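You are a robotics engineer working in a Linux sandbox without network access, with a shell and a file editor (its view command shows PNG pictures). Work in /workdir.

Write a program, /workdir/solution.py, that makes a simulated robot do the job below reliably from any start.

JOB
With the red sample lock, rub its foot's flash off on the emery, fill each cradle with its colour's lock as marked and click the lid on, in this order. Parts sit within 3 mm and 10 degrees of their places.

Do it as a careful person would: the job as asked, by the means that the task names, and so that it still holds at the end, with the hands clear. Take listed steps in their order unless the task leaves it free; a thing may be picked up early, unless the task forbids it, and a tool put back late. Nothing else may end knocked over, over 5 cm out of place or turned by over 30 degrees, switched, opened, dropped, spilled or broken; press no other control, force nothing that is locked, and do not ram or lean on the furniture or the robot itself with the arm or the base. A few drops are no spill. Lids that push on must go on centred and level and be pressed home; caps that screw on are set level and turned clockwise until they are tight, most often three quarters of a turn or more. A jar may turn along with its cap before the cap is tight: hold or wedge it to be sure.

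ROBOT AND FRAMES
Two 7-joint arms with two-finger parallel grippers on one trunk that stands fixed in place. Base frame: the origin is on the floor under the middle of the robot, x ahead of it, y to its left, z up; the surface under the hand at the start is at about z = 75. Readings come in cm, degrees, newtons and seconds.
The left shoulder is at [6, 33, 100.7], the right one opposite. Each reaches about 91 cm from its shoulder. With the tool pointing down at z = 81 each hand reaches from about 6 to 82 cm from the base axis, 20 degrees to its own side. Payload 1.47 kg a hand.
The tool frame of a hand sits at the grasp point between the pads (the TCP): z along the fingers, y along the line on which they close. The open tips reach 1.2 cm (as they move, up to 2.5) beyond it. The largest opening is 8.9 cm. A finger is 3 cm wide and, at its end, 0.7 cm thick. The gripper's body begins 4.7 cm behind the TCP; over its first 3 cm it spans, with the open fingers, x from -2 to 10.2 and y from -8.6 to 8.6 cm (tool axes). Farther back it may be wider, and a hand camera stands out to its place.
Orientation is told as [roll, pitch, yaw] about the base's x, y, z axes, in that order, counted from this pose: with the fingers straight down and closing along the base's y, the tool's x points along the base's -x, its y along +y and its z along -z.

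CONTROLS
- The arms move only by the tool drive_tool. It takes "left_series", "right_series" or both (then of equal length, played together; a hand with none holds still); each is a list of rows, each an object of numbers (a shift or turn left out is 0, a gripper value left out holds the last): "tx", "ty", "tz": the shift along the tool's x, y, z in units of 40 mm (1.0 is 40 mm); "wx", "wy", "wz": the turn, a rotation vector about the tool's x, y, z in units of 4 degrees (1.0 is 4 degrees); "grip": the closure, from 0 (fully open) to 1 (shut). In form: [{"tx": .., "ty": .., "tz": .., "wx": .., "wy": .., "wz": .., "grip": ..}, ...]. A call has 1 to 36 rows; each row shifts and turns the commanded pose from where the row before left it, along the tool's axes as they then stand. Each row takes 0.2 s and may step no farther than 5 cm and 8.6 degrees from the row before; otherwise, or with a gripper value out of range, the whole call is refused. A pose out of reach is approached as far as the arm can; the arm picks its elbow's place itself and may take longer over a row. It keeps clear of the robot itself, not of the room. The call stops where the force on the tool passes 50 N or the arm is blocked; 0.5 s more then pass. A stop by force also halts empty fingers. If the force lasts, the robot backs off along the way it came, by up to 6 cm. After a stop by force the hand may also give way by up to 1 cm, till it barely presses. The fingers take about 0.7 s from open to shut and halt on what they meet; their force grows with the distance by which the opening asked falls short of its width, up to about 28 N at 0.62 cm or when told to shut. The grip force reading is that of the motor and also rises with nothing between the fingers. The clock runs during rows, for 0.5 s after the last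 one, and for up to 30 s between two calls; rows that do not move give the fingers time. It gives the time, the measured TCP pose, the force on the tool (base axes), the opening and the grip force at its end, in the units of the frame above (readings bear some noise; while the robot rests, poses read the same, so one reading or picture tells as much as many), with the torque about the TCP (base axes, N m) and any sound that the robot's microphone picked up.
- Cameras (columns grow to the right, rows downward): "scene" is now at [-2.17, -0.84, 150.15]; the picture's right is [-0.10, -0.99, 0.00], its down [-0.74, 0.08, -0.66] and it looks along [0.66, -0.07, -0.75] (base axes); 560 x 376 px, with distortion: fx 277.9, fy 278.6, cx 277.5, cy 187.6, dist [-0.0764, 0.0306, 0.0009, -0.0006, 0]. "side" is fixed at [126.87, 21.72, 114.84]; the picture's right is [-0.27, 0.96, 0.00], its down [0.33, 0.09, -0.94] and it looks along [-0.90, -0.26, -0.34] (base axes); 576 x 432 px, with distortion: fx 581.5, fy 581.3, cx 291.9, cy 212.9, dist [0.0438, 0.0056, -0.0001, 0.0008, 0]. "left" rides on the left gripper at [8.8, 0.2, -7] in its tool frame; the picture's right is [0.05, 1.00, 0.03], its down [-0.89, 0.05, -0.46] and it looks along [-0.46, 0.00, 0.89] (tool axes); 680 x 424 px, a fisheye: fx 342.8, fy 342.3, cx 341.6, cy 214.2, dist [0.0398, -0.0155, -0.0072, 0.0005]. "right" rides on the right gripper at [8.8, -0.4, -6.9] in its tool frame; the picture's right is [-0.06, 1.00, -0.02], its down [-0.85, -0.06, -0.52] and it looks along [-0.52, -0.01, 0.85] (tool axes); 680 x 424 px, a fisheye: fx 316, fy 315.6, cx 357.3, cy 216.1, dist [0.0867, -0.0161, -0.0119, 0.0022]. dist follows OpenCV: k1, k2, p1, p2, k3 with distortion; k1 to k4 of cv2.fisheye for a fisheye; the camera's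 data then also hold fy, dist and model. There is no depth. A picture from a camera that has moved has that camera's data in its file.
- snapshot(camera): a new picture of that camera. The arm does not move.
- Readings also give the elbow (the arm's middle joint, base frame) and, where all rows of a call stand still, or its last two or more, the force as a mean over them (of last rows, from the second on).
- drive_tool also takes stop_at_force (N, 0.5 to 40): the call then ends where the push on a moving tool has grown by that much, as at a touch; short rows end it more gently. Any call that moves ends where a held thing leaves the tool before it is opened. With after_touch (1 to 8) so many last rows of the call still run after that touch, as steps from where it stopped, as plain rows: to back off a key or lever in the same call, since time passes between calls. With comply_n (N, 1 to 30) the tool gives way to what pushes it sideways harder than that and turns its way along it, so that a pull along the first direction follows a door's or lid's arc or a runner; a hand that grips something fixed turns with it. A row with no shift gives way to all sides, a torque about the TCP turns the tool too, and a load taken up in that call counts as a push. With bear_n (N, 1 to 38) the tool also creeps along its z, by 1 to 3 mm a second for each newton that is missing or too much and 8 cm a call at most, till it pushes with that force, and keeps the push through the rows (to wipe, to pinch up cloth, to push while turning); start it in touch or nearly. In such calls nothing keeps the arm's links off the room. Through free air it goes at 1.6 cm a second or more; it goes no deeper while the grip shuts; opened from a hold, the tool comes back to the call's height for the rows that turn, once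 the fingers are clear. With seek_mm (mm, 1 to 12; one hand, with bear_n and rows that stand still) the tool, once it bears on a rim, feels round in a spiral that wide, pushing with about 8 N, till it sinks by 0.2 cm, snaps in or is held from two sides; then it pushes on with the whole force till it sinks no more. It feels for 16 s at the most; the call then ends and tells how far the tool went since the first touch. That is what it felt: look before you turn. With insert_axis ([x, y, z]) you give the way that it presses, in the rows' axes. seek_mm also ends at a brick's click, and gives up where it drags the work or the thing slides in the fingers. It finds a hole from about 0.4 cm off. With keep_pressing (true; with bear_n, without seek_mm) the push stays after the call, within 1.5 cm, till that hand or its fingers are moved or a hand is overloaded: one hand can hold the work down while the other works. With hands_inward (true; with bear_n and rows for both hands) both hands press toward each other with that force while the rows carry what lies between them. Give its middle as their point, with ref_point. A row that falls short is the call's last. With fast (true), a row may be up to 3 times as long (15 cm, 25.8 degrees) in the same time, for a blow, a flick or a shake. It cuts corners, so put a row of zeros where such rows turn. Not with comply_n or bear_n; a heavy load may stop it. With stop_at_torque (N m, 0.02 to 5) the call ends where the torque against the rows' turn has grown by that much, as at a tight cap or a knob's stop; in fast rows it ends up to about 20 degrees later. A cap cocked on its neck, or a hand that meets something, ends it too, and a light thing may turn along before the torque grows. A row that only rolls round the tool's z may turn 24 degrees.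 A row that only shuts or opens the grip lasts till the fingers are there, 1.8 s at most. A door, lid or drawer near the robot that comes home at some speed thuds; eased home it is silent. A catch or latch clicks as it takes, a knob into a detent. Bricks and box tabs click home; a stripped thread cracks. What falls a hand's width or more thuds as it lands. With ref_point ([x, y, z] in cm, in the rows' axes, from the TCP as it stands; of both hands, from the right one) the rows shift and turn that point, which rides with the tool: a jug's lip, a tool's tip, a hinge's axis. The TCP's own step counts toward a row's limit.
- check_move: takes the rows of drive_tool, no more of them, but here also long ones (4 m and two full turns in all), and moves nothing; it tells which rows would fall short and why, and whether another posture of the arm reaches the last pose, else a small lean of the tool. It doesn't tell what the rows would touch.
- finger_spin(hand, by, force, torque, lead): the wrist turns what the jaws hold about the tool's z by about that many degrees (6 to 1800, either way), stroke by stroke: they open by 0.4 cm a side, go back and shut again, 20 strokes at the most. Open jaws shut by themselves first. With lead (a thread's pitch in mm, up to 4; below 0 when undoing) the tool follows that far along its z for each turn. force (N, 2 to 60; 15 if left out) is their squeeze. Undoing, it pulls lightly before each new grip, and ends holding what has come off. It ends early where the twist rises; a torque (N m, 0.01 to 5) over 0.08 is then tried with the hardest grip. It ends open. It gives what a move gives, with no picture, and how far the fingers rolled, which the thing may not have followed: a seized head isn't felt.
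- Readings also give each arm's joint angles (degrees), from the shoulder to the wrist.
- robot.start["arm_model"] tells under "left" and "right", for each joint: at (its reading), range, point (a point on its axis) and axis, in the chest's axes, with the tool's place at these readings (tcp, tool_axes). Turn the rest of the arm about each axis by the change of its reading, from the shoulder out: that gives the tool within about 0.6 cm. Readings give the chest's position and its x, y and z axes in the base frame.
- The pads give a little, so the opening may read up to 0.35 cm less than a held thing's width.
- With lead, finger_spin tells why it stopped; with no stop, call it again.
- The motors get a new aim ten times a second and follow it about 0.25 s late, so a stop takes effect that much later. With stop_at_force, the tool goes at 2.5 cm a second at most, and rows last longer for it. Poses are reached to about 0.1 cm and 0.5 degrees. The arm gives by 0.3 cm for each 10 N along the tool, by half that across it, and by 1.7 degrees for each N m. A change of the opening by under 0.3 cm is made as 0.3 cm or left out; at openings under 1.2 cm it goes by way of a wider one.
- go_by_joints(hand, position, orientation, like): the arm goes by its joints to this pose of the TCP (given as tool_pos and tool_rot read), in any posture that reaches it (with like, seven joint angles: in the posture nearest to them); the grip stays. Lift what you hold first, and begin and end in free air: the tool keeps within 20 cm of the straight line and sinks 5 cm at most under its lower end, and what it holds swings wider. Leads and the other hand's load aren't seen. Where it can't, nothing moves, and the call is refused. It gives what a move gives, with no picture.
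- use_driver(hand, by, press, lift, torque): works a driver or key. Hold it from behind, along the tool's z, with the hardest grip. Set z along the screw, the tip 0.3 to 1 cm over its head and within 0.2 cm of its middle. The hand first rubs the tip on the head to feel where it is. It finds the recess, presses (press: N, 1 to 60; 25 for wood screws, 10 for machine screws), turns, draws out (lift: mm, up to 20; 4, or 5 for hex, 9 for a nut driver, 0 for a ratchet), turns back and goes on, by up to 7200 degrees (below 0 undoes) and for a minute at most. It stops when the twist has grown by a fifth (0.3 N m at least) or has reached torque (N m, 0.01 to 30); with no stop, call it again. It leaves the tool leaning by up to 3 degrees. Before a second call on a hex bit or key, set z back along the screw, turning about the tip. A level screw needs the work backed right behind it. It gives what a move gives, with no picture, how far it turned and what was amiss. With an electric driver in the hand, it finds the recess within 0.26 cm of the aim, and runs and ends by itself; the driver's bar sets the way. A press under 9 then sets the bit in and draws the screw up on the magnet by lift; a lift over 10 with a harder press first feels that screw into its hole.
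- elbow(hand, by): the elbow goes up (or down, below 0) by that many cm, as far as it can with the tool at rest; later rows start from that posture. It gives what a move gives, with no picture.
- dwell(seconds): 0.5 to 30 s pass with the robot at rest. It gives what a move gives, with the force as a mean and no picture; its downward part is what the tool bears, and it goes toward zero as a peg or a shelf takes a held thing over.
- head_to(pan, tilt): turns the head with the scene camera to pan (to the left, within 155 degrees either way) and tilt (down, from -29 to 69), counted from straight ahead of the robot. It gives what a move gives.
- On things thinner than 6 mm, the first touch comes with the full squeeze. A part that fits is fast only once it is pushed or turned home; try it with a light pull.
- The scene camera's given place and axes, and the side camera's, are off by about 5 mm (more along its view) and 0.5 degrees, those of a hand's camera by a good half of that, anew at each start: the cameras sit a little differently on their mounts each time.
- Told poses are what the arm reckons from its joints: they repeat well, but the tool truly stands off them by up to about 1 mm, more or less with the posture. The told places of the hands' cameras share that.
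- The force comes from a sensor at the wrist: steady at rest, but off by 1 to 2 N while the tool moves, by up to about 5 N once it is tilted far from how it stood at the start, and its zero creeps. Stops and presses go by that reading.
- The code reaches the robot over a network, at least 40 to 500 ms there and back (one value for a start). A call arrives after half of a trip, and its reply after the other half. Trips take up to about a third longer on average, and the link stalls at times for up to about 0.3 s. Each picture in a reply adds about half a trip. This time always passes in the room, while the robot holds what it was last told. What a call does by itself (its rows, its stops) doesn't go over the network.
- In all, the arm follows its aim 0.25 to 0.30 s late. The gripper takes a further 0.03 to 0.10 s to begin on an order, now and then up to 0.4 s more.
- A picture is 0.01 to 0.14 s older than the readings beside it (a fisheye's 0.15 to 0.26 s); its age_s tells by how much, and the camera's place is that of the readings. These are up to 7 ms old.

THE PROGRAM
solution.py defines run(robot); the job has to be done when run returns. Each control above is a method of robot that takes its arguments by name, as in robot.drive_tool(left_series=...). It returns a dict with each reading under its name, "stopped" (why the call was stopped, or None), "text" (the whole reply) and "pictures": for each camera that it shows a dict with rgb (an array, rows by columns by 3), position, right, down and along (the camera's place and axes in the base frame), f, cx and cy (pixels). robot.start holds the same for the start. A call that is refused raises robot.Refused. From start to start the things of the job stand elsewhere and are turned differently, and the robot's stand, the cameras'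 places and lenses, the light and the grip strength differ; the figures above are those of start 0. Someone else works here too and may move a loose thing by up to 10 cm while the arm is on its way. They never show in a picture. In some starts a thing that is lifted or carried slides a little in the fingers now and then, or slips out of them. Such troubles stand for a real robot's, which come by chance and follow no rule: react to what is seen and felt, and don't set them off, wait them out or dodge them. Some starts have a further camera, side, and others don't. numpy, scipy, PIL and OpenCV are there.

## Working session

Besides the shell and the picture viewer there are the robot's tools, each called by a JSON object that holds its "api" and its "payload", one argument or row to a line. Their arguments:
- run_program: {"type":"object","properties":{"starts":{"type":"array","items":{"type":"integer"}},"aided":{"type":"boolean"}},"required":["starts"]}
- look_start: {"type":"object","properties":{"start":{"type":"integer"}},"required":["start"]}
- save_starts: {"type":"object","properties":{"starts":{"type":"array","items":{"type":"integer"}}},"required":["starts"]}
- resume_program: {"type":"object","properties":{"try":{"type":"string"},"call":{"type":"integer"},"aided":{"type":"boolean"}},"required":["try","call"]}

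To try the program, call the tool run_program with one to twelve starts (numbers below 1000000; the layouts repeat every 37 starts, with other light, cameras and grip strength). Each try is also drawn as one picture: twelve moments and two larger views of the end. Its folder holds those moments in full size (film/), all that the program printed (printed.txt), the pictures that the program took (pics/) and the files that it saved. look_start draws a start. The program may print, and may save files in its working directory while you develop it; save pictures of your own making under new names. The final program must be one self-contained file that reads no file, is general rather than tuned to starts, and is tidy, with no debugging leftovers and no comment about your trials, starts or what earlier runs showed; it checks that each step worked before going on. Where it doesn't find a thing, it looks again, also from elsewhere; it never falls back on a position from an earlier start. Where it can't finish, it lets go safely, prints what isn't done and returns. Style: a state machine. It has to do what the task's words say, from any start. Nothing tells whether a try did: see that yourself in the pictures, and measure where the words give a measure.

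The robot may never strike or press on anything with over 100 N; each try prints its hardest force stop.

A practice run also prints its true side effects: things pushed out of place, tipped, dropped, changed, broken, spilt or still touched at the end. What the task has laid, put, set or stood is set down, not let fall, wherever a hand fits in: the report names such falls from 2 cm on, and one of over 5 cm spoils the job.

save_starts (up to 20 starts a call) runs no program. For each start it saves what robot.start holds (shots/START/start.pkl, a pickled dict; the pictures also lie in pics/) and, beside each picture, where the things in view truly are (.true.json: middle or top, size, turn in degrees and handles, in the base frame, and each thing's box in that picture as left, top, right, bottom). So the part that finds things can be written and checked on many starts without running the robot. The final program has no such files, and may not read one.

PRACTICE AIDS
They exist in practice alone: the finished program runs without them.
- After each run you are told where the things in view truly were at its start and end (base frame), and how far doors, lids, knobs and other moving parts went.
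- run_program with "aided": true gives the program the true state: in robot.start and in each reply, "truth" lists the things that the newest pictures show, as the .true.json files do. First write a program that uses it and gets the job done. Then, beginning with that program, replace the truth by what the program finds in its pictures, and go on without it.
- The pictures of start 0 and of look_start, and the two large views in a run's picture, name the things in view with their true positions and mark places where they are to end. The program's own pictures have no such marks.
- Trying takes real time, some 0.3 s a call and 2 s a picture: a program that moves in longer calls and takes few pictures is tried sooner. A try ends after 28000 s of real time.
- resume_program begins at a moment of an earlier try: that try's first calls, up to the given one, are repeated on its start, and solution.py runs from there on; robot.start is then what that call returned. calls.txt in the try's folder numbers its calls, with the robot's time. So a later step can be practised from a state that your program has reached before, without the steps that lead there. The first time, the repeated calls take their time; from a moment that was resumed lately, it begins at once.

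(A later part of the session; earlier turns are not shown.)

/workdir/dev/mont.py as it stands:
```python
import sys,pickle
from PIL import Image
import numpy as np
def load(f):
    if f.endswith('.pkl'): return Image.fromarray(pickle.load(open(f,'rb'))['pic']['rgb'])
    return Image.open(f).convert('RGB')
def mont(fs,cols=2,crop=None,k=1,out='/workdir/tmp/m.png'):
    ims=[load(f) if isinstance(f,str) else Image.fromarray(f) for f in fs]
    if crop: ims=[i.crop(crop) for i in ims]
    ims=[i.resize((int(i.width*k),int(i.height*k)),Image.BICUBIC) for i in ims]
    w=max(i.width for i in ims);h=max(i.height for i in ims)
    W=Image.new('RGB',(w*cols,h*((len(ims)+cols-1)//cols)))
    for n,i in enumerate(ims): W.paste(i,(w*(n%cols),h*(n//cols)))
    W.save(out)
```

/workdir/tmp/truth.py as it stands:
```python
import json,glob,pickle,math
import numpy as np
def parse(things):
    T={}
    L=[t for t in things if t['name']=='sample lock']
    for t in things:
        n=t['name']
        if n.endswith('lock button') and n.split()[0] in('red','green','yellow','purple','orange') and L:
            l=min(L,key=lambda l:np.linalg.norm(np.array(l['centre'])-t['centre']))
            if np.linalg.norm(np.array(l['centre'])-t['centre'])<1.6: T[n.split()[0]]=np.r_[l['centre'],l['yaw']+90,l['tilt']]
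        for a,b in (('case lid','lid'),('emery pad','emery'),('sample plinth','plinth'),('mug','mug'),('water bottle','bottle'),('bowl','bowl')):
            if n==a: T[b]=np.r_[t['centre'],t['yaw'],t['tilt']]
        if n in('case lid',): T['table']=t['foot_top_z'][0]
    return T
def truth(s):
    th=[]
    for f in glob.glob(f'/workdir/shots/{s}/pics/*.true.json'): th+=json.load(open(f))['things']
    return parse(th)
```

```bash
cd /workdir && cat src/f_job.py
```

```text
# ---------------------------------------------------------------- the job

class Job(Bench):
    """The state machine. Each state is a method that returns the next state."""

    def __init__(self, robot):
        super().__init__(robot)
        self.robot = robot
        self.order = None  # the cradles' colours along the plinth's +x
        self.hues = dict(HUES)
        self.origin = None  # where the held thing was taken from
        self.rubs, self.clean_looks = 0, 0
        self.filled, self.unsteady = [], []
        self.laid = {}  # for each thing put on the plinth: the arm, the origin, its place and the grasp
        self.step = self.prepare  # the state to go back to after a setback

    # ------------------------------------------------------------ finding things

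    def calibrate(self):
        """Find how the working hand's camera sits, from its pictures of the fingers over the cloth."""
        arm, yaws, fits = self.arm, [None, 90, -90, 180, 45, -45], []
        while not arm.calibrated:
            views = [self.look_at(self.centre[None], 16, yaw=yaws.pop(0))]
            arm.open_to(8.89)
            views.append(arm.look())
            arm.open_to(NARROW)
            fits.append(fit_camera(views))
            error, support = max(fits, key=lambda fit: fit[1])
            log('calib', arm.side, *fits[-1])
            if support > 0.5 or not yaws:
                arm.camera_error, arm.calibrated = error * (support > 0.25), True

    def wide_looks(self, middle):
        """Pictures from high up: turning over one spot first, then all round it."""
        area = box((-8, 8), (-8, 8), [0]) + middle
        for yaw in (None, 90, -90, 180):
            yield self.look_at(area, 28, yaw=yaw)
        for bearing in (90, -90, 180, 135, -135, 0, 45, -45):
            yield self.look_at(area + turn('z', bearing) @ [15, 0, 0], 35)

    def loose_locks(self, view):
        """The locks in this view that lie on the table round the plinth, or have fallen on the emery."""
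        def on_emery(place):
            return 'emery' in self.places and gap_to('emery', self.places['emery'], place[:3]) == 0

        locks = [lock for lock in spot_locks(view, self.table) if not on_emery(lock[1])]
        if self.worktop is not None:
            locks += [lock for lock in spot_locks(view, self.table + SIZES['emery'][2]) if on_emery(lock[1])]
        return [(hue, place) for hue, place in locks if 0 < gap_to('plinth', self.places['plinth'], place[:3]) < 30]

    def spot(self, view, name, guess):
        """A thing's rough place in this view, or None."""
        if name == 'plinth':
            readings = [reading for reading in spot_plinth(view, self.table) if self.order in (None, reading[1])]
            return readings[0][0] if readings else None
        if name in HUES:
            loose = [colour for colour in HUES if colour not in self.filled]
            alike = [place for hue, place in self.loose_locks(view) if abs(wrap(hue - self.hues[name])) < 25
                     and name == min(loose, key=lambda colour: abs(wrap(hue - self.hues[colour])))]
            return min(alike, key=lambda place: np.linalg.norm(place[:3] - guess), default=None)
        place, score = spot_block(view, self.table, name, self.places['plinth'])
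        log('block', name, place, score)
        return place if score > 0.6 else None

    def shape_of(self, name):
        if name == 'plinth':
            return plinth_shape(self.order, self.filled)
        if name in HUES:
            return lock_shape(MIXES[name])
        return lid_shape() if name == 'lid' else emery_shape()

    def refine(self, view, name, rough):
        """A thing's exact place in a close view, or None if its outline isn't there."""
        if name in HUES:
            place, support = fit_lock(view, name, rough)
            log('lock', name, place, support, necking(view, place))
            return place if support > 0.36 and 0.09 < necking(view, place) < 0.45 else None
        if self.order is None:
            return rough
        place, support = fit_shape(view, self.shape_of(name), rough, (14, 8, 5, 3, 2), name == 'plinth')
        log('fit', name, place, support)
        return place if support > 0.35 else None

    def locate(self, name):
        """Find a thing anew from close by, looking round from farther off while it isn't there."""
        guess = self.places.get(name, self.places.get('plinth', self.centre))[:3]
        wide, yaws = self.wide_looks(guess), itertools.cycle((None, None, 90, -90, 180, 45, -135))
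        before = self.places.get(name)
        for _ in range(20):
            if before is None:
                view = next(wide, None)
                if view is None:
                    break
            else:
                points = footprint(name, before, 5)
                points += np.sign(points - before[:3]) * 0.8 + UP * SIZES[name][2] / 2
                distance = {'lid': 23, 'emery': 23, 'plinth': 12 if self.order else 20}.get(name, 12)
                view = self.look_at(points, distance, yaw=next(yaws))
            found = self.spot(view, name, guess)
            settled = found is not None and before is not None and np.linalg.norm((found - before)[:2]) < 2.5
            if settled:
                found = self.refine(view, name, found)
            before = found
            if found is not None:
                self.places[name] = found
                if settled:
                    return view
            elif name != 'plinth':  # the other things are sought round its last known place
                self.places.pop(name, None)
        raise Setback(f'the {name} is not to be seen')

    def read_plinth(self):
        """Read the cradles' colours and the marked side, and take the table's height from the plinth."""
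        view = self.locate('plinth')
        (other, _), (place, order) = sorted(spot_plinth(view, self.table), key=lambda row: lettering(view, row[0]))[-2:]
        marked = lettering(view, place) > 2 * lettering(view, other)
        log('letters', lettering(view, place), lettering(view, other), order)
        place, support = fit_shape(view, plinth_shape(order, []), place, (14, 8, 5, 3, 2), True)
        if not marked or support < 0.4:
            self.look_at(place[None, :3], 20, yaw=heading(self.arm.axes[:, 1]))
            raise Setback("the plinth's marks can't be read")
        self.places['plinth'], self.order, self.table = place, order, place[2]

    def find_locks(self):
        """Look round until five locks are seen, and tell their colours from each other."""
        seen = []
        for view in self.wide_looks((self.centre + self.places['plinth'][:3]) / 2):
            seen += [(hue, place) for hue, place in self.loose_locks(view)
                     if all(np.linalg.norm((place - other)[:2]) > 1.5 for _, other in seen)]
            for name in {'emery', 'lid'} - set(self.places):
                found = self.spot(view, name, None)
                if found is not None:
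                    self.places[name] = found
            misses = wrap(np.subtract.outer(list(HUES.values()), [hue for hue, _ in seen]))
            colours, matches = linear_sum_assignment(misses ** 2)
            if (np.abs(misses[colours, matches]) < (16, 16, 20, 35, 35)[:len(colours)]).sum() == len(HUES):
                for colour, match in zip(HUES, matches):
                    self.hues[colour], self.places[colour] = seen[match]
                log('hues', list(self.hues.values()), len(seen))
                return
        raise Setback('not all locks are to be seen')

    # ------------------------------------------------------------ handling

    def refit(self, view, name):
        """In a view from just over a thing, make sure that it is still there and refine its place."""
        before = self.places[name]
        place, support = fit_shape(view, self.shape_of(name), before, free_height=name == 'plinth')
        log('second', name, place - before, support)
        if support < 0.3 or np.linalg.norm((place - before)[:3]) > 0.8:
            raise Setback(f'the {name} is no longer where it was')
        self.places[name] = place
        return place

    def take(self, name, goal_costs):
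        """Take a thing so that it can be brought to its goal, shifting it first if need be."""
        for _ in range(3):
            self.locate(name)
            arm, grasp, stopover = self.route(name, goal_costs)
            log('route', name, arm.side, grasp, stopover)
            offset, axes, _ = (column[grasp] for column in grasps_for(name))
            self.use(arm)
            self.calibrate()
            self.hover(name, self.places[name], offset, axes)
            self.origin = self.refit(arm.look(), name)
            self.grip(name, self.origin, offset, axes)
            arm.rise(HOVER)
            self.check_hold()
            if stopover is None:
                return grasp
            self.set_down(stopover)
        raise Setback(f'no good grasp of the {name}')

    def leave_on_plinth(self):
        self.laid[self.held[0]] = self.arm, self.origin, self.held_place(), *self.held[1:]
        self.let_go()

    def take_back(self, name):
        """Grip a thing that does not sit right as it was left, so that it can be put on anew."""
        arm, self.origin, place, *grasp = self.laid[name]
        self.use(arm)
        self.hover(name, place, *grasp)
        if name in HUES:  # so narrow, the fingertips land on the cradle's walls
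            place = self.cradle(name) + [0, 0, 0.35, 0]
            arm.open_to(1.35)
        self.grip(name, place, *grasp)
        self.filled = [colour for colour in self.filled if colour != name]
        raise Setback(f'the {name} did not sit right')

    def rub_pose(self, arm):
        """The best pose with the red lock's foot on the emery, the stroke that fits there, and the cost."""
        offset, axes, _ = (column[0] for column in grasps_for('red'))
        foot = axes.T @ ([LOCK_DRUMS[0][0], 0, LOCK_RADIUS] - offset)
        emery = self.places['emery']
        spots = box(np.linspace(-4.2, 4.2, 5), np.linspace(-1.7, 1.7, 3), range(0, 360, 8))
        axes = turn('z', spots[:, 2:]) @ downward(0, RUB_TILT)
        spots[:, 2] = SIZES['emery'][2] + 0.1
        ways = np.abs(axes[..., 1] @ turn('z', emery[3]))[:, :2] + 1e-6
        leeway = np.array(SIZES['emery'][:2]) / 2 - 0.8 - np.abs(spots[:, :2])
        strokes = np.minimum((leeway / ways).min(1), STROKE)
        positions = to_world(emery, spots) - axes @ foot
        costs = self.rate(arm, positions, axes, 1.05, 0.2, ('red',))[0]
        costs += (STROKE - strokes) + np.linalg.norm(spots[:, :2], axis=1) / 6
        aside = axes[..., 1] * strokes[:, None]
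        for shift in (aside, -aside, UP * 2 - axes[..., 2] * 7):
            costs[~arm.chain.inverse(positions + shift, axes)[1]] = np.inf
        best = costs.argmin()
        return positions[best], axes[best], strokes[best], costs[best]

    def strokes(self, length, brisk):
        """Rows to and fro along the tool's y. The hand keeps its bearing to the shoulder, so that
        the wrist stays quiet and the push even."""
        arm = self.arm
        outward = (arm.position - arm.chain.shoulder) * [1, 1, 0]
        swing = math.degrees(np.cross(outward, arm.axes[:, 1])[2] / (outward @ outward))
        count = (2 if length > 1.4 else 1) * (1 if brisk else 2)
        step = np.r_[0, 1, 0, arm.axes[2] * swing] * length / count
        return [row_of(step * way) for way in np.repeat((1, -1, -1, 1), count)] * (8 // count)

    def in_cradle(self, colour, view):
        """Whether a lock lies in its cradle; where this view leaves doubt, as seen from right over it."""
        depth, ahead = find_neck(view, self.cradle(colour))
        log('seated', colour, depth, ahead)
        if depth > 0.2 and abs(ahead) < 0.22:
            return True
        for yaw in (None, *(self.cradle(colour)[3] + np.array([90, -90, 180]))):
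            view = self.look_at(footprint(colour, self.cradle(colour)), 12, yaw=yaw)
            self.refit(view, 'plinth')
            depth, ahead = find_neck(view, self.cradle(colour))
            log('seated2', colour, depth, ahead)
            if depth > 0.12 and abs(ahead) < 0.22:
                return True
            if depth > 0.25:  # it rests on the cradle's end wall
                self.take_back(colour)
        return False

    def lid_grasp(self, view):
        """The grasp of the held lid as it is now: it may have slid along, slid down or swung in the fingers."""
        expected, (_, offset, axes) = self.held_place(), self.held
        for sunk in np.arange(0, 1.85, 0.1):
            place, support = fit_shape(view, lid_shape(), expected - [0, 0, sunk, 0], (14, 6, 3, 2))
            if support > 0.33:
                log('inhand', to_local(expected, place[:3]), place[3] - expected[3], support)
                slide, swing = to_local(expected, place[:3]) * [1, 0, 1], turn('z', 0.8 * (expected[3] - place[3]))
                return swing @ (offset - slide * (np.abs(slide) > [0.2, 0, 0])), swing @ axes
        raise Setback('the lid has turned in the fingers')

    def try_on(self, goal):
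        """Lower the held lid to its goal. If it stays high, feel how high the plinth's rim is, then try
        places close round the goal. Tells whether the lid has sunk over the rim."""
        heights, plinth = [], self.places['plinth']
        nearby = sorted(itertools.product((0, 0.13, -0.13), repeat=2), key=np.linalg.norm)
        for x, y in ((0, 0), (0.4, 0.4), *nearby, (0, 0)):
            if heights:
                self.arm.move(self.arm.position + UP * 0.8, step=0.1)
            place = np.r_[to_world(plinth, [x, y, LID_HOME]), goal[3]]
            heights.append(self.lower(place, heights[-1] + 0.8 if heights else 1.8))
            log('lid', heights[-1], x, y, to_local(plinth, self.held_place()[:3])[:2], wrap(self.held_place()[3] - goal[3]))
            if heights[0] > 1.2:
                raise Setback('something is under the lid')
            if heights[-1] < max(0.27, max(heights) - 0.3):
                return True
        return False

    def feel(self, point, yaw):
        """Touch down on a point with the shut fingertips; gives how high over it they met something."""
        arm = self.arm
        options = list(itertools.product(range(0, 360, 30), (0, 15, -15, 30, 45)))
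        axes = np.array([downward(yaw + swing, tilt) for swing, tilt in options])
        positions = np.array([point - each @ [-1.5 * np.sign(tilt), 0, tip_length(0)]
                              for each, (_, tilt) in zip(axes, options)])
        costs, joints = self.rate(arm, positions + UP, axes, 0, 1.5)
        costs += [abs(wrap(swing, 180)) / 30 + abs(tilt) / 20 for swing, tilt in options]
        best = (costs + np.abs(joints - arm.joints).max(1)).argmin()
        if costs[best] == np.inf:
            raise Setback('no pose to touch down from')
        arm.open_to(0)
        self.travel(positions[best] + UP * 2, axes[best])
        arm.touch(2.9)
        return arm.position[2] - positions[best][2]

    def pat(self, place, aside=0.0):
        """Touch the back of the lock at this place, rolling it by moving the fingertips aside."""
        arm = self.arm
        height = self.feel(to_world(place, [-0.3, -aside / 2, 2 * LOCK_RADIUS]), place[3])
        log('pat', aside, height, wrap(heading(arm.axes[:, 1]) - place[3] - 90, 180), arm.axes[2, 0])
        if abs(height) > 0.35:
            raise Setback('a lock does not lie in its cradle')
        if aside:
            arm.bear([{}] * 5 + arm.rows([(arm.position + turn('z', place[3])[:, 1] * aside, arm.axes)], 0.05), 2.5)
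        arm.move(arm.position + UP * 0.6, step=0.06)

    # ------------------------------------------------------------ states

    def prepare(self):
        for arm in self.arms.values():
            self.park(arm)
        return self.survey

    def survey(self):
        self.use(self.arms['left' if self.centre[1] > -25 else 'right'])
        self.calibrate()
        self.read_plinth()
        self.find_locks()
        for name in ('lid', 'emery'):
            if name not in self.places:
                self.locate(name)
        self.worktop = np.vstack([footprint(name, place) for name, place in self.places.items()])
        for place in self.free_places('red')[:1]:
            self.table += self.feel(place[:3], 0)
            log('table', self.table, self.table - place[2])
            self.arm.rise(HOVER)
        for place in self.places.values():
            place[2] = self.table
        return self.rub

    def rub(self):
        self.locate('emery')
        only_first = np.r_[-9, np.full(len(grasps_for('red')[2]) - 1, np.inf)]
        plans = {arm: self.rub_pose(arm) for arm in self.arms.values()}
        self.take('red', lambda arm: only_first + plans[arm][3])
        arm = self.arm
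        position, axes, stroke, _ = plans[arm]
        self.travel(position + UP * 2 - axes[:, 2] * 7, axes)
        self.refit(arm.look(), 'emery')
        arm.move(position + UP * 3, axes)
        self.check_hold()
        log('rubq', np.degrees(arm.joints), self.room(arm, arm.joints[None], arm.width).min(), stroke, to_local(self.places['emery'], position))
        log('shift', held_shift(arm.last_view, *self.held))
        arm.approach(position + UP * 0.8, axes)
        if not arm.touch(1.4, 2):
            raise Setback('the emery is not under the lock')
        log('rubtouch', arm.position - position)
        contact, brisk = arm.position[2], False
        for batch in range(12):
            arm.bear(self.strokes(stroke, brisk), RUB_FORCE)
            log('rub', arm.position[2] - contact, arm.force)
            self.check_hold()
            sunk = contact - arm.position[2]
            if sunk > 0.45:  # the lock has crept back; the fingers would rub next
                break
            brisk = batch >= 2 and sunk < 0.22  # brisk strokes settle a foot that doesn't lie flat yet
        arm.rise(3)
        self.rubs += 1
        self.set_down(self.origin)
        return self.inspect

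    def inspect(self):
        """Look at the foot. A last trace of flash is hard to see, so a clean foot gets one more rub."""
        self.locate('red')
        place = self.places['red']
        view = self.look_at(footprint('red', place) + UP * LOCK_RADIUS, 12, turn('z', place[3]) @ [0.77, 0, -0.64])
        place, _ = fit_shape(view, self.shape_of('red'), place)
        log('flash', flash_left(view, place), _, to_local(place, view.origin))
        self.clean_looks = self.clean_looks + 1 if flash_left(view, place) < 0.08 else 0
        if self.clean_looks == 2:
            return self.review
        if self.rubs < 10:
            return self.rub
        print("The red lock's foot still shows a pale spot after long rubbing.")
        return self.review

    def review(self):
        """Find the plinth anew, and see which locks do lie in their cradles."""
        view = self.locate('plinth')
        for colour in self.filled:
            if not self.in_cradle(colour, view):
                self.filled.remove(colour)
                raise Setback(f'the {colour} lock is not in its cradle')
        if len(self.filled) < len(HUES):
            return self.fill
        return self.steady if self.unsteady else self.cover

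    def cradle(self, colour):
        plinth, place = self.places['plinth'], seat(self.order.index(colour))
        return np.r_[to_world(plinth, place[:3]), plinth[3] + place[3]]

    def fill(self):
        colour = min(sorted(set(HUES) - set(self.filled)), key=lambda each: np.linalg.norm(
            self.places.get(each, self.centre)[:3] - self.arm.chain.shoulder))
        _, axes, costs = grasps_for(colour)
        unfit = np.where((np.abs(axes[:, 2, 1]) > 0.01) | (np.arange(len(costs)) == 0), np.inf, 0)
        self.take(colour, lambda arm: self.grasp_costs(arm, colour, self.cradle(colour), 'plinth') + unfit)
        _, offset, axes = self.held
        goal = self.cradle(colour)
        self.carry(np.r_[to_world(goal, [-1.5 * np.sign(axes[0, 0]), 0, 0]), goal[3]], HOVER - SEAT)
        self.refit(self.arm.look(), 'plinth')
        shift = held_shift(self.arm.last_view, colour, offset, axes)
        log('shift1', shift)
        if abs(shift) > 0.45:
            raise Setback(f'the {colour} lock has slid in the fingers')
        self.held = colour, offset - [shift, 0, 0], axes
        goal = self.cradle(colour)
        height = self.lower(goal, 1.2)
        self.arm.settle(*pose_at(goal + [0, 0, height + 0.1, 0], *self.held[1:]))
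        log('placed', colour, height)
        log('look', self.arm.look().width)
        self.leave_on_plinth()
        self.filled.append(colour)
        self.unsteady = list(self.order)
        return self.review

    def steady(self):
        """Roll each lock back until its slot is on top, and bring it to rest with a light touch."""
        while self.unsteady:
            colour = self.unsteady.pop()
            for tolerance in (0.09, 0.11, 0.11, 0.13, 0.13):
                self.refit(self.look_at(footprint(colour, self.cradle(colour)), 12), 'plinth')
                offset = slot_offset(self.arm.last_view, self.cradle(colour))
                log('slot', colour, offset)
                if abs(offset) < tolerance:
                    break
                self.pat(self.cradle(colour), np.clip(-2 * offset, -0.4, 0.4))
            self.pat(self.cradle(colour))
        return self.review

    def cover(self):
        def goals():
            return [self.places['plinth'] + [0, 0, LID_HOME, flip] for flip in (0, 180)]

        def costs(arm):
            return np.array([self.grasp_costs(arm, 'lid', goal, 'plinth') for goal in goals()])

        index = self.take('lid', lambda arm: costs(arm).min(0))
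        arm = self.arm
        goal = goals()[costs(arm)[:, index].argmin()]
        self.carry(goal, HOVER + SAG - LID_HOME)
        self.held = 'lid', *self.lid_grasp(arm.look())
        arm.sounds.clear()
        if not self.try_on(goal):
            arm.bear([{}] * 4, 4, seek_mm=3)
            log('seek', to_local(goal, self.held_place()[:3]))
        self.leave_on_plinth()
        return self.press

    def press(self):
        """Press the lid home once it lies low and level; else it is lifted off for another try."""
        arm, _, place, *_ = self.laid['lid']
        top = np.r_[place[:2], self.places['plinth'][2] + LID_HOME + SIZES['lid'][2], place[3]]
        for x in (0, -5, 5):
            height = self.feel(to_world(top, [x, 0, 0]), top[3])
            log('lidtop', height)
            if abs(height - 0.05) > 0.23 + 0.08 * self.setbacks:
                break
            for force in (10, 16, 24, 31, 38):
                arm.bear([{}] * 8, force, comply_n=2)  # a sideways push would jolt the plinth
                log('press', force, arm.sounds, arm.force)
                if 'snap' in arm.sounds:
                    arm.rise(HOVER)
                    return self.finish
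            arm.rise(2)
        arm.rise(HOVER)
        self.step = self.cover
        self.take_back('lid')

    def recover(self):
        """Get the hand free and see anew how things stand, then take up the step that failed."""
        if self.arm:
            if self.held and self.held[0] == 'lid' and not self.holding():
                self.step = self.salvage
            self.arm.rise(max(self.table + 7 - self.arm.position[2], 1))
            self.free_hand()
            if 'lid' in self.places and self.step != self.salvage:
                self.locate('lid')
        return self.review if self.step in (self.fill, self.steady, self.cover) else self.step

    def salvage(self):
        """Find the lid after a fall; if it lies on the plinth, lift it off and put it on the table."""
        plinth = self.places['plinth']
        views = itertools.islice(self.wide_looks(self.places.get('lid', plinth)[:3]), 4)
        place, score = max((spot_block(view, self.table + height, 'lid', plinth)
                            for view in views for height in (0, 1.3)), key=lambda find: find[1])
        log('fallen', place, score)
        if score < 0.5:
            raise Setback('the fallen lid is not to be seen')
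        place[2] = self.table
        self.places['lid'] = place
        height, lean = resting_pose(place, plinth)
        log('fallen', height, Rotation.from_matrix(lean).as_rotvec(degrees=True))
        if height > 0.1:
            offsets, axes, costs = grasps_for('lid')
            offsets += UP * 0.8  # the fingertips stay over the locks
            leaning = offsets @ lean.T + UP * height, lean @ axes
            costs += self.rate(self.arm, *pose_at(place, *leaning), WIDE, 0.5, ('lid',))[0]
            if self.origin is not None:
                costs += self.grasp_costs(self.arm, 'lid', self.origin)
            best = costs.argmin()
            if costs[best] == np.inf:
                raise Setback('no way to lift the lid off the plinth')
            self.hover('lid', place, leaning[0][best], leaning[1][best])
            self.grip('lid', place, leaning[0][best], leaning[1][best])
            self.held = 'lid', offsets[best], axes[best]
            self.arm.rise(HOVER)
            self.check_hold()
            self.free_hand()
        return self.review

    def free_hand(self):
        """Put the held thing back where it came from or, if that has failed, on a free spot."""
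        if self.holding():
            name, *grasp = self.held
            places = self.free_places(name) if self.origin is None else [self.origin]
            self.origin = None
            if not places:
                raise Setback(f'no room for the {name}')
            poses = map(np.array, zip(*(pose_at(place, *grasp) for place in places)))
            self.set_down(places[self.rate(self.arm, *poses, self.arm.width, 0.5)[0].argmin()])
        elif self.held:
            self.places[self.held[0]] = np.r_[self.held_place()[:2], self.table, self.held_place()[3]]
            self.held = None
        self.arm.open_to(NARROW)

    def give_up(self):
        undone = [] if self.clean_looks else ["rubbing the red lock's flash off"]
        undone += [f'filling the {colour} cradle' for colour in HUES if colour not in self.filled]
        print('Not done:', ', '.join(undone + ['clicking the lid on']))
        return self.finish

    def finish(self):
        if self.holding():
            self.arm.touch(self.held_place()[2] - self.table + 0.3)
            self.let_go()
        if self.arm:
            self.park(self.arm)

    def run(self):
        state, patience = self.prepare, 25
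        while state:
            if state != self.recover:
                self.step = state
            try:
                following = state()
                if state not in (self.recover, self.review, self.cover):
                    self.setbacks = 0
                state = following
            except (Setback, self.robot.Refused) as trouble:
                print(f'{state.__name__}: {trouble}')
                log('SETBACK', state.__name__, trouble)
                self.setbacks, patience = self.setbacks + 1, patience - 1
                if state == self.finish:
                    return
                state = self.recover if self.setbacks < 6 and patience > 0 else self.give_up


def run(robot):
    Job(robot).run()
```

```bash
cd /workdir && cat src/a_geo.py src/b_view.py; ls runs | tail -5; ls runs/050* | head -30
```

```text
"""Rub the flash off the red lock, fill the plinth's cradles and click the lid on.

Lengths are in cm and angles in degrees. A thing's "place" is (x, y, z, yaw): the middle of its
underside and the way its long axis points (a lock's: toward its button).
"""
import copy
import itertools
import math

import cv2
import numpy as np
from scipy import linalg, ndimage
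from scipy.optimize import linear_sum_assignment, linprog
from scipy.spatial import ConvexHull
from scipy.spatial.transform import Rotation

UP = np.array([0.0, 0.0, 1.0])
TOOL_DOWN = np.diag([-1.0, 1.0, -1.0])
ROUGH_TABLE = 75.0

# Each colour's usual hue, and the mix of R, G and B in which it stands out from a pale ground.
HUES = {'red': 0, 'orange': 23, 'yellow': 52, 'green': 136, 'purple': 256}
MIXES = {'red': (1, -.6, -.4), 'orange': (1, 0, -1), 'yellow': (.5, .5, -1),
         'green': (-.8, 1, -.2), 'purple': (.1, -1, .9)}
DARK = (-.4, -.4, -.4)

SIZES = {'plinth': (16.0, 5.4, 2.6), 'lid': (16.0, 5.4, 2.7), 'emery': (12.0, 7.0, 1.4),
         **{colour: (2.3, 1.05, 1.05) for colour in HUES}}
LOCK_RADIUS = 0.525
LOCK_DRUMS = ((-1.15, 0.47, LOCK_RADIUS), (0.47, 0.93, 0.39), (0.93, 1.15, 0.49))  # from, to, radius
CRADLE_PITCH, CRADLE_Y = 2.8, 0.6
DECK, SEAT, CRADLE_TOP = 0.92, 1.45, 1.9  # heights over the table
LID_HOME = 0.3  # the height of the lid's rim on the plinth

NARROW, WIDE = 1.9, 7.4  # openings for a lock and for the lid
HOVER = 4.0
SAG = 1.0  # room for the lid to slide down in the fingers
RUB_TILT, RUB_FORCE, STROKE = 73, 6, 2.2


# ---------------------------------------------------------------- geometry

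def turn(axis, degrees):
    return Rotation.from_euler(axis, degrees, degrees=True).as_matrix()


def downward(yaw, tilt=0.0):
    """Tool axes with the fingers down; a positive tilt raises the camera's side."""
    return turn('z', yaw) @ TOOL_DOWN @ turn('y', tilt)


def angle_between(axes, other):
    return math.degrees(Rotation.from_matrix(axes.T @ other).magnitude())


def wrap(degrees, period=360):
    return (degrees + period / 2) % period - period / 2


def heading(vector):
    return math.degrees(math.atan2(vector[1], vector[0]))


def to_world(place, points):
    return np.asarray(points, float) @ turn('z', place[3]).T + place[:3]


def to_local(place, points):
    return (np.asarray(points, float) - place[:3]) @ turn('z', place[3])


def box(xs, ys, zs):
    return np.array(list(itertools.product(xs, ys, zs)), float)


def tip_length(width):
    """How far the fingertips reach beyond the TCP at this opening."""
    return math.sqrt(5.5 ** 2 - (width / 2 - 0.9) ** 2) - 3.004


def fingertips(width):
    return box((-1.5, 0, 1.5), (-width / 2 - 0.7, width / 2 + 0.7), [tip_length(width)])


def footprint(name, place, count=2):
    """A grid of points over the ground that a thing stands on."""
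    shares = np.linspace(-0.5, 0.5, count)
    return to_world(place, box(shares, shares, [0]) * SIZES[name])


def gap_to(name, place, points):
    """Level distance of points from a thing's footprint."""
    beyond = np.abs(to_local(place, points)[..., :2]) - np.array(SIZES[name][:2]) / 2
    return np.linalg.norm(np.maximum(beyond, 0), axis=-1)


def resting_pose(lid, plinth):
    """How high the middle of a lid's rim is, and how it leans, where it lies on table and plinth."""
    rim = footprint('lid', np.zeros(4), 21)
    rim = rim[(np.abs(rim[:, :2]) > np.array(SIZES['lid'][:2]) / 2 - 0.01).any(1)]
    points = to_world(lid, rim)
    on_locks = (np.abs(to_local(plinth, points)[:, :2] - [0, CRADLE_Y]) < [2.25 * CRADLE_PITCH, 1.4]).all(1)
    ground = np.where(on_locks, SEAT + 2 * LOCK_RADIUS, DECK * (gap_to('plinth', plinth, points) == 0))
    *slope, height = linprog(UP, A_ub=-(rim + UP), b_ub=-ground, bounds=(None, None)).x
    return height, turn('xy', np.degrees(np.arcsin([slope[1], -slope[0]])))


# ---------------------------------------------------------------- pictures

class View:
    """One picture of a hand's fisheye camera."""

    def __init__(self, picture, tool_pos, tool_axes, width):
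        self.rgb = np.asarray(picture['rgb'], np.float32)
        self.origin = np.array(picture['position'], float)
        self.axes = Rotation.from_matrix(
            np.array([picture['right'], picture['down'], picture['along']], float).T).as_matrix()
        self.focal = np.array([picture['f'], picture['fy']])
        self.centre = np.array([picture['cx'], picture['cy']])
        self.lens = np.r_[picture['dist'][3::-1], 1.0]
        self.tool_pos, self.tool_axes, self.width = tool_pos, tool_axes, width
        self.open = self._open_pixels(width)
        self._balance()

    def _open_pixels(self, width):
        """Where the picture shows the room: inside the lens's circle and off the fingers."""
        mask = np.zeros(self.rgb.shape[:2], np.uint8)
        cv2.circle(mask, tuple(self.centre.astype(int).tolist()), int(1.05 * self.focal[0]), 1, -1)
        mask[:3], mask[-3:], mask[:, :3], mask[:, -3:] = 0, 0, 0, 0
        for side in (-1, 1):
            for ys, zs in (((-0.1, 0.9), (0, tip_length(width) + 0.1)), ((-0.1, 1.5), (-3, tip_length(width) - 1.5)),
                           ((-0.3, 3.5), (-6, tip_length(width) - 4.3))):
                corners = box((-1.6, 0, 1.7), side * (width / 2 + np.array(ys)), np.linspace(*zs, 3))
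                pixels = self.project(corners @ self.tool_axes.T + self.tool_pos)
                cv2.fillConvexPoly(mask, cv2.convexHull(pixels.round().astype(np.int32)), 0)
        return cv2.erode(mask, np.ones((9, 9), np.uint8))

    def _balance(self):
        """Scale the colours so that the pale cloth reads about (1, 1, 1) whatever the light."""
        pixels = self.rgb[self.open > 0][::7]
        pale = pixels[pixels.mean(1) >= np.percentile(pixels.mean(1), 35)]
        unclipped = pale[pale.max(1) < 250]
        cast = np.median(unclipped if len(unclipped) > 0.1 * len(pale) else pale, axis=0) + 1
        white = cast / cast.mean() * (np.percentile(pale.mean(1), 60) + 1)
        self.rgb = np.minimum(self.rgb / white, 255 / white.max()).astype(np.float32)

    def corrected(self, error):
        """This view with the camera shifted and turned along its own axes."""
        view = copy.copy(self)
        view.origin = self.origin + self.axes @ error[:3]
        view.axes = self.axes @ Rotation.from_rotvec(np.radians(error[3:])).as_matrix()
        return view

    def from_tool(self):
        """This view in the tool's frame, the fingers included."""
        view = copy.copy(self)
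        view.origin, view.axes = (self.origin - self.tool_pos) @ self.tool_axes, self.tool_axes.T @ self.axes
        view.open = np.pad(np.ones_like(self.open)[4:-4, 4:-4], 4)
        return view

    def project(self, points):
        local = (np.asarray(points, float) - self.origin) @ self.axes
        radius = np.hypot(local[..., 0], local[..., 1]) + 1e-12
        angle = np.minimum(np.arctan2(radius, local[..., 2]), 1.4)
        scale = angle * np.polyval(self.lens, angle * angle) / radius
        return local[..., :2] * scale[..., None] * self.focal + self.centre

    def shows(self, pixels):
        return ndimage.map_coordinates(self.open, [pixels[..., 1], pixels[..., 0]], order=0) > 0

    def sample(self, points):
        """The colours at a grid of points in the room, and which of them are in view."""
        pixels = self.project(points).astype(np.float32)
        return cv2.remap(self.rgb, pixels, None, cv2.INTER_LINEAR), self.shows(pixels)


class Plan:
    """A view laid out on a level plane, as if seen from above: rows along y, columns along x."""

    def __init__(self, view, z, cells):
        height = view.origin[2] - z
        middle = view.origin[:2] + view.axes[:2, 2] * height * 0.7
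        self.cell = 3.2 * height / cells
        self.corner, self.z = middle - self.cell * cells / 2, z
        steps = np.arange(cells) * self.cell
        self.xs, self.ys = np.meshgrid(self.corner[0] + steps, self.corner[1] + steps)
        self.rgb, self.seen = view.sample(np.dstack([self.xs, self.ys, np.full_like(self.xs, z)]))

    def point(self, column, row):
        return np.r_[self.corner + self.cell * np.array([column, row]), self.z]


def colour_patches(view, z):
    """The vivid patches about as big as a lock or a cradle, as (hue, place, length, width)."""
    plan = Plan(view, z, 720)
    hue, saturation, value = cv2.split(cv2.cvtColor(cv2.GaussianBlur(plan.rgb, (0, 0), 1), cv2.COLOR_RGB2HSV))
    vivid = (saturation > np.where(np.abs(hue - 200) < 110, 0.28, 0.38)) & (saturation * value > 0.1) & plan.seen
    seam = np.zeros_like(vivid)
    for axis in (0, 1):
        seam |= (np.abs(wrap(np.roll(hue, 2, axis) - np.roll(hue, -2, axis))) > 16) \
            & np.roll(vivid, 2, axis) & np.roll(vivid, -2, axis)
    labels, _ = ndimage.label(ndimage.binary_opening(ndimage.binary_fill_holes(vivid & ~seam)))
    patches = []
    for label, window in enumerate(ndimage.find_objects(labels), 1):
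        inside = labels[window] == label
        if 0.7 < inside.sum() * plan.cell ** 2 < 10:
            cells = np.argwhere(inside)[:, ::-1] + [window[1].start, window[0].start]
            spread, axes = np.linalg.eigh(np.cov(cells.T))
            width, length = np.sqrt(12 * np.abs(spread)) * plan.cell
            place = np.r_[plan.point(*cells.mean(0)), heading(axes[:, 1])]
            mean = plan.rgb[window][inside].mean(0)[None, None]
            patches.append((float(cv2.cvtColor(mean, cv2.COLOR_RGB2HSV)[0, 0, 0]), place, length, width))
    return patches


def lettering(view, place):
    """How much fine print there is along the plinth's -y side."""
    xs, ys = np.meshgrid(np.arange(-5, 5, 0.05), np.arange(-1.9, -1.3, 0.05))
    rgb, seen = view.sample(to_world(place, np.dstack([xs, ys, np.full_like(xs, DECK)])))
    line = rgb.max(2).mean(0)
    fine = ndimage.gaussian_filter1d(line, 1) - ndimage.gaussian_filter1d(line, 4)
    return np.median(np.abs(fine) * seen.all(0) * (np.ptp(rgb, axis=2).max(0) < 0.25))


def spot_plinth(view, table):
    """Both ways to read the row of cradles, as (the plinth's place, the colours along its +x)."""
    cradles = [(hue, place[:2]) for hue, place, length, width in colour_patches(view, table + 1.5)
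               if 2.4 < length < 5 and 1.0 < width < 3]
    readings = []
    for (_, first), (_, last) in itertools.permutations(cradles, 2):
        hues = [hue for spot in np.linspace(first, last, 5) for hue, middle in cradles
                if np.linalg.norm(middle - spot) < 0.7]
        if len(hues) == 5 and abs(np.linalg.norm(last - first) / (4 * CRADLE_PITCH) - 1) < 0.15:
            _, matches = linear_sum_assignment(wrap(np.subtract.outer(hues, list(HUES.values()))) ** 2)
            place = np.r_[(first + last) / 2, table, heading(last - first)]
            place[:3] = to_world(place, [0, -CRADLE_Y, 0])
            readings.append((place, [list(HUES)[match] for match in matches]))
    return readings


def spot_locks(view, table):
    """The hues and rough places (either way round) of what looks like a coloured lock lying free."""
    ring = 2.2 * turn('z', np.arange(0, 360, 15)[:, None])[:, :, 0]
    locks = []
    for hue, place, length, width in colour_patches(view, table + LOCK_RADIUS):
        around, seen = view.sample((place[:3] + ring)[None])
        free = (seen & (around.min(2) > 0.35) & (np.ptp(around, axis=2) < 0.25)).mean() > 0.5
        steep = np.linalg.norm((place[:3] - view.origin)[:2]) < 1.3 * (view.origin[2] - table)
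        if 1.6 < length < 3.3 and 0.7 < width < 1.7 and free and steep:
            locks.append((hue, place - [0, 0, LOCK_RADIUS, 0]))
    return locks


def spot_block(view, table, name, plinth):
    """The place of the lid or the emery, a dark block with four straight edges not far from the
    plinth, and how sure that is."""
    length, width, height = SIZES[name]
    plan = Plan(view, table, int(13 * (view.origin[2] - table)))
    size, cell = len(plan.rgb), plan.cell
    shade = np.log(np.clip(cv2.GaussianBlur(plan.rgb, (0, 0), 0.8), 0.15, 1.2))
    level, cool = shade.mean(2), shade[..., 1:].mean(2) - shade[..., 0]
    grey = (np.ptp(shade, axis=2) < 0.55) & (level > -1.6)
    if name == 'lid':
        filling = np.clip((cool - np.median(cool[plan.seen & grey & (level > -0.3)])) / 0.05, 0, 1)
        darkness = 2 * cool - level
    else:
        filling = np.clip((-level - 0.1) / 0.15, 0, 1) * (shade[..., 2] - shade[..., 0] < 0.02)
        darkness = -level
    near = np.clip(((50 if name == 'lid' else 42) - np.hypot(plan.xs - plinth[0], plan.ys - plinth[1])) / 12, 0, 1)
    layers = np.dstack([darkness, filling * grey, plan.seen, near]).astype(np.float32)
    eye = (view.origin[:2] - plan.corner) / cell
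    grow = (view.origin[2] - table) / (view.origin[2] - table - height)
    best, place = 0, None
    halves = np.array([length, width]) / 2 / cell
    for yaw in range(0, 180, 4):
        spin = turn('z', yaw)[:2, :2]
        start = size / 2 - spin @ [size / 2, size / 2]
        foot, top = (cv2.warpAffine(layers, np.c_[spin * scale, eye + (start - eye) * scale], (size, size),
                                    flags=cv2.INTER_LINEAR | cv2.WARP_INVERSE_MAP) for scale in (1, grow))
        sides = []
        for axis in (0, 1):
            strip = (1, int(1.8 * halves[1])) if axis == 0 else (int(1.8 * halves[0]), 1)
            ahead = np.indices((size, size))[1 - axis] - ((eye - start) @ spin)[axis]
            for sign in (-1, 1):
                edges = []
                for layer in (foot, top):
                    step = np.roll(layer[..., 0], sign, 1 - axis) - np.roll(layer[..., 0], -sign, 1 - axis)
                    edge = cv2.blur(np.where(layer[..., 2] > 0.99, np.clip(step / 0.15, 0, 1), 0.3), strip)
                    edges.append(np.roll(edge, -sign * round(halves[axis]), 1 - axis))
                sides.append(np.where((sign * ahead < -halves[axis]) & (name == 'lid'), *edges))
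        inside = cv2.blur(np.where(top[..., 2] > 0.99, top[..., 1], 0.3), tuple((1.7 * halves).astype(int).tolist()))
        scores = inside * (np.min(sides, axis=0) + np.mean(sides, axis=0)) / 2 * foot[..., 3]
        _, score, _, peak = cv2.minMaxLoc(0.8 * scores + 0.2 * cv2.GaussianBlur(scores, (0, 0), 1.5))
        if score > best:
            best, place = score, np.r_[plan.point(*(start + spin @ peak)), yaw]
    return place, best


def necking(view, place):
    """How much slimmer a lock is ahead of its middle than behind: positive if its button is ahead."""
    xs, ys = np.meshgrid([-0.75, -0.65, -0.55, 0.55, 0.65, 0.75], np.arange(-0.8, 0.81, 0.02))
    rgb, _ = view.sample(to_world(place, np.dstack([xs, ys, np.full_like(xs, LOCK_RADIUS)])))
    saturation = np.ptp(rgb, axis=2) / (rgb.max(2) + 0.02)
    ground, body = np.median(saturation[np.abs(ys) > 0.7]), np.median(saturation[np.abs(ys) < 0.3])
    widths = np.clip(2 * (saturation - ground) / max(body - ground, 0.05) - 0.5, 0, 1)
    widths = np.where(np.abs(ys) < 0.25, 1, widths).sum(0) * 0.02
    return widths[:3].mean() - widths[3:].mean()


def held_shift(view, colour, offset, axes):
    """How far ahead of its place in this grasp a lock sits, by where its colour ends."""
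    view, shifts, edges = view.from_tool(), np.arange(-1, 1.01, 0.02), 0
    eye = axes @ view.origin + offset
    for end, radius in (LOCK_DRUMS[0][::2], LOCK_DRUMS[2][1:]):
        xs, ys = np.meshgrid(end + shifts, (-0.2, 0, 0.2))
        zs = LOCK_RADIUS - np.sign((eye[0] - xs) * end) * (radius - 0.03 - ys ** 2)
        rgb = view.sample((np.dstack([xs, ys, zs]) - offset) @ axes)[0].mean(0)
        tint = np.clip(rgb @ MIXES[colour] / (rgb.max(1) + 0.08), 0, 0.45)
        edges += np.maximum(-np.sign(end) * ndimage.gaussian_filter1d(tint, 6, order=1, mode='nearest'), 0)
    shift = shifts[edges.argmax()]
    return shift - np.clip(0.4 * shift, -0.1, 0.1)  # a small reading is partly noise


def find_neck(view, place):
    """How plainly a lock's neck shows near this place in a cradle, and how far ahead of it the lock
    lies. The pockets beside the neck are darker than the barrel, the button's head and the neck."""
    xs, ys = np.meshgrid(np.arange(-0.6, 1.85, 0.03), np.arange(-0.69, 0.7, 0.03))
    rgb, seen = view.sample(to_world(place, np.dstack([xs, ys, np.full_like(xs, LOCK_RADIUS)])))
    shade = np.log(rgb.max(2) + 0.1) * seen.all()
    finds = []
    for ahead, aside in itertools.product(np.linspace(-0.7, 0.7, 29), (-0.12, -0.06, 0, 0.06, 0.12)):
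        x, y = xs - ahead, ys - aside
        barrel, neck, head = (np.abs(x - middle) < half for middle, half in ((0.3, 0.12), (0.69, 0.16), (1.04, 0.07)))
        sides = [np.abs(y - side) < 0.08 for side in (-0.44, 0.44)]
        depths = [min(shade[zone].mean() for zone in (barrel & side, head & side, neck & (np.abs(y) < 0.2)))
                  - shade[neck & side].mean() for side in sides]
        finds.append((np.mean(depths), ahead))
    return max(finds)


def slot_offset(view, place):
    """How far to the side of a cradled lock's middle the dull slot in its back is, seen from above."""
    xs, ys = np.meshgrid(np.arange(-1.05, 0.2, 0.03), np.arange(-0.8, 0.81, 0.02))
    points = to_world(place, np.dstack([xs + find_neck(view, place)[1], ys, np.full_like(xs, LOCK_RADIUS)]))
    flanks, top = (np.ptp(view.sample(points + UP * height)[0], axis=2) for height in (0, LOCK_RADIUS - 0.05))
    rise = ndimage.gaussian_filter1d(flanks.mean(1), 2, order=1)
    aside = ys[10:-10, 0] - ys[34 + (rise[10:23] - rise[58:71]).argmax(), 0]
    foot, back = (ndimage.gaussian_filter1d(top[:, part].mean(1), 1.5) for part in (xs[0] < -0.9, xs[0] > -0.6))
    depths = np.min([back[:-20], back[20:], foot[10:-10]], axis=0) - back[10:-10]
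    return aside[np.where(np.abs(aside) < 0.35, depths, -np.inf).argmax()]


def flash_left(view, place):
    """How far the flash's pale nub and ring stand out on the red lock's foot, seen from behind.
    Both are narrow, unlike a lamp's sheen."""
    foot = LOCK_DRUMS[0][0]
    arc = turn('x', np.arange(-60, 61, 6)[:, None])[:, :, 2]
    over_rim = np.arange(-0.3, 0.26, 0.025)
    rim = arc[:, None] * (LOCK_RADIUS + np.minimum(over_rim, 0))[:, None]
    rim[..., 0] = foot + np.maximum(over_rim, 0)
    ys, zs = np.meshgrid(np.arange(-0.3, 0.31, 0.025), np.arange(-0.2, 0.21, 0.025))
    ridges = []
    for points, weight in ((rim, 0.6), (np.dstack([np.full_like(ys, foot), ys, zs]), 1.0)):
        rgb, _ = view.sample(to_world(place, points + UP * LOCK_RADIUS))
        pale = ndimage.gaussian_filter(rgb[..., 1], (1.5, 1.2)) / np.median(rgb[:, -1, 0])
        ridge = pale[:, 6:-6] - np.maximum(pale[:, :-12], pale[:, 12:])
        ridges.append(weight * np.percentile(ridge.max(1), 75))
    return max(ridges)


050_start32
050_start33
050_start34
050_start35
050_start36
runs/050_start25:
calls.txt
film
film.png
pics
printed.txt
solution.py

runs/050_start26:
calls.txt
film
film.png
pics
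printed.txt
solution.py

runs/050_start27:
calls.txt
film
film.png
pics
printed.txt
solution.py

runs/050_start28:
calls.txt
film
film.png
pics
printed.txt
```

{"api": "look_start", "payload": {
  "start": 25
}}

```text
time_s: 0.0
left_tool_pos: [37.63, 10.94, 108.92]
left_tool_rot: [0.0, 0.0, 0.0]
left_wrist_force: [0.0, 0.0, 0.0]
left_moment: [0.0, 0.0, 0.0]
left_width: 8.88
left_grip_force: 0.0
left_joint angles: [50.8, -18.5, -13.1, 115.1, -4.1, 83.0, -141.1]
left_elbow: [4.09, 37.19, 130.1]
right_tool_pos: [40.73, -32.53, 109.52]
right_tool_rot: [0.0, 0.0, 0.0]
right_wrist_force: [0.0, 0.0, 0.0]
right_moment: [0.0, 0.0, 0.0]
right_width: 8.88
right_grip_force: 0.1
right_joint angles: [76.8, -48.1, -47.1, 117.4, -33.5, 98.2, -144.2]
right_elbow: [5.29, -52.81, 122.9]
chest position: [-0.01, -0.01, 100.69]
chest axes: [[1.0, 0.0003, 0.0], [-0.0003, 1.0, 0.0], [0.0, 0.0, 1.0]]
head pan, tilt: [-18.2, 48.1]
pictures: runs/051_start25/pics/000_scene.png, runs/051_start25/pics/000_right.png, runs/051_start25/pics/000_left.png, runs/051_start25/pics/000_side.png
```

```bash
cd /workdir && cat runs/050_start25/printed.txt; ls shots | head -50; cat tmp/lib.py; cat dev/dbg.py; python3 tmp/foot2.py 050 26:75.9 27:75.3 28:76.4 29:75.6 30:76.3 31:75.7 32:75.8 33:75.5 35:76.4 36:74.6
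```

```text
rub: no pose gives a view
rub: no pose gives a view
rub: no pose gives a view
rub: no pose gives a view
rub: no pose gives a view
rub: no pose gives a view
Not done: rubbing the red lock's flash off, filling the red cradle, filling the orange cradle, filling the yellow cradle, filling the green cradle, filling the purple cradle, clicking the lid on
0
1
10
11
12
13
14
15
16
17
18
19
2
20
21
22
23
24
3
4
5
6
7
8
9
import sys,glob,pickle,time; sys.path[:0]=['/workdir/dev','/workdir/tmp']
for f in sorted(glob.glob('/workdir/src/*.py')): exec(compile(open(f).read(),f,'exec'))
from truth import *
from mont import *
np.set_printoptions(suppress=True,linewidth=170,precision=2)
def loadv(f):
    d=pickle.load(open(f,'rb')); return View(d['pic'],d['pos'],d['axes'],d['width']).corrected(d.get('err',np.zeros(6))),d
def tablez(T):
    for k in T:
        if k in HUES: return T[k][2]-.53
    return T.get('table',75)
def u8(x): return np.clip(x*200,0,255).astype(np.uint8)
def log(*a): pass


# ---- debugging
import pickle
_S = {'n': 0, 'job': None, 'T': {}, 'f': open('log.txt', 'w')}
def _fmt(a):
    if isinstance(a, (float, np.floating)): return '%.2f' % a
    if isinstance(a, (np.ndarray, list, tuple)): return '[' + ' '.join(_fmt(x) for x in a) + ']'
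    return str(a)
def log(*a):
    print('#%d' % (_S['n'] - 1), *[_fmt(x) for x in a], file=_S['f'], flush=True)
def _look(self):
    d = self.robot.snapshot(camera=self.side); j = _S['job']
    import inspect
    who = [f.function for f in inspect.stack(0)[1:6] if f.function not in ('look_at', 'run', '_run')][:2]
    pickle.dump(dict(pic=d['pictures'][self.side], pos=self.position, axes=self.axes, width=self.width, err=self.camera_error,
                     truth=parse(d.get('truth') or []), side=self.side, held=j.held, places=dict(j.places), table=j.table,
                     filled=list(j.filled)), open('%03d_%s.pkl' % (_S['n'], '-'.join(who)), 'wb'))
    _S['n'] += 1
    for k, t in parse(d.get('truth') or []).items():
        if k == 'table': continue
        if j.held and j.held[0] == k: _S['T'].pop(k, None); continue
        o = _S['T'].get(k)
        if o is not None and np.linalg.norm(o[:3] - t[:3]) > 0.25: log('MOVED', k, o, t)
        _S['T'][k] = t
    self.last_view = self._view(d['pictures'][self.side])
    return self.last_view
Arm.look = _look
_drive0 = Arm.drive
def _drive(self, rows, **o):
    r = _drive0(self, rows, **o)
    if r.get('heard') or (r['stopped'] and o.get('stop_at_force', 9) > 3): log('CALL', r.get('heard'), '|', r['stopped'], self.position, self.width)
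    return r
Arm.drive = _drive
def run(robot):
    _S['job'] = Job(robot)
    _S['job'].run()
_follow0 = Arm.follow
def _follow(self, poses, step=3.5):
    q0 = np.degrees(self.joints)
    try: _follow0(self, poses, step)
    except Setback:
        log('SHORT', q0, '->', np.degrees(self.joints), 'want', np.degrees(self.chain.inverse(poses[-1][0][None], poses[-1][1][None])[0][0]), self.position - poses[-1][0], angle_between(self.axes, poses[-1][1]), [p[0] for p in poses[::4]]); raise
Arm.follow = _follow
26 5
27 4
28 4
29 4
30 8
31 5
32 7
33 3
35 5
36 4
```

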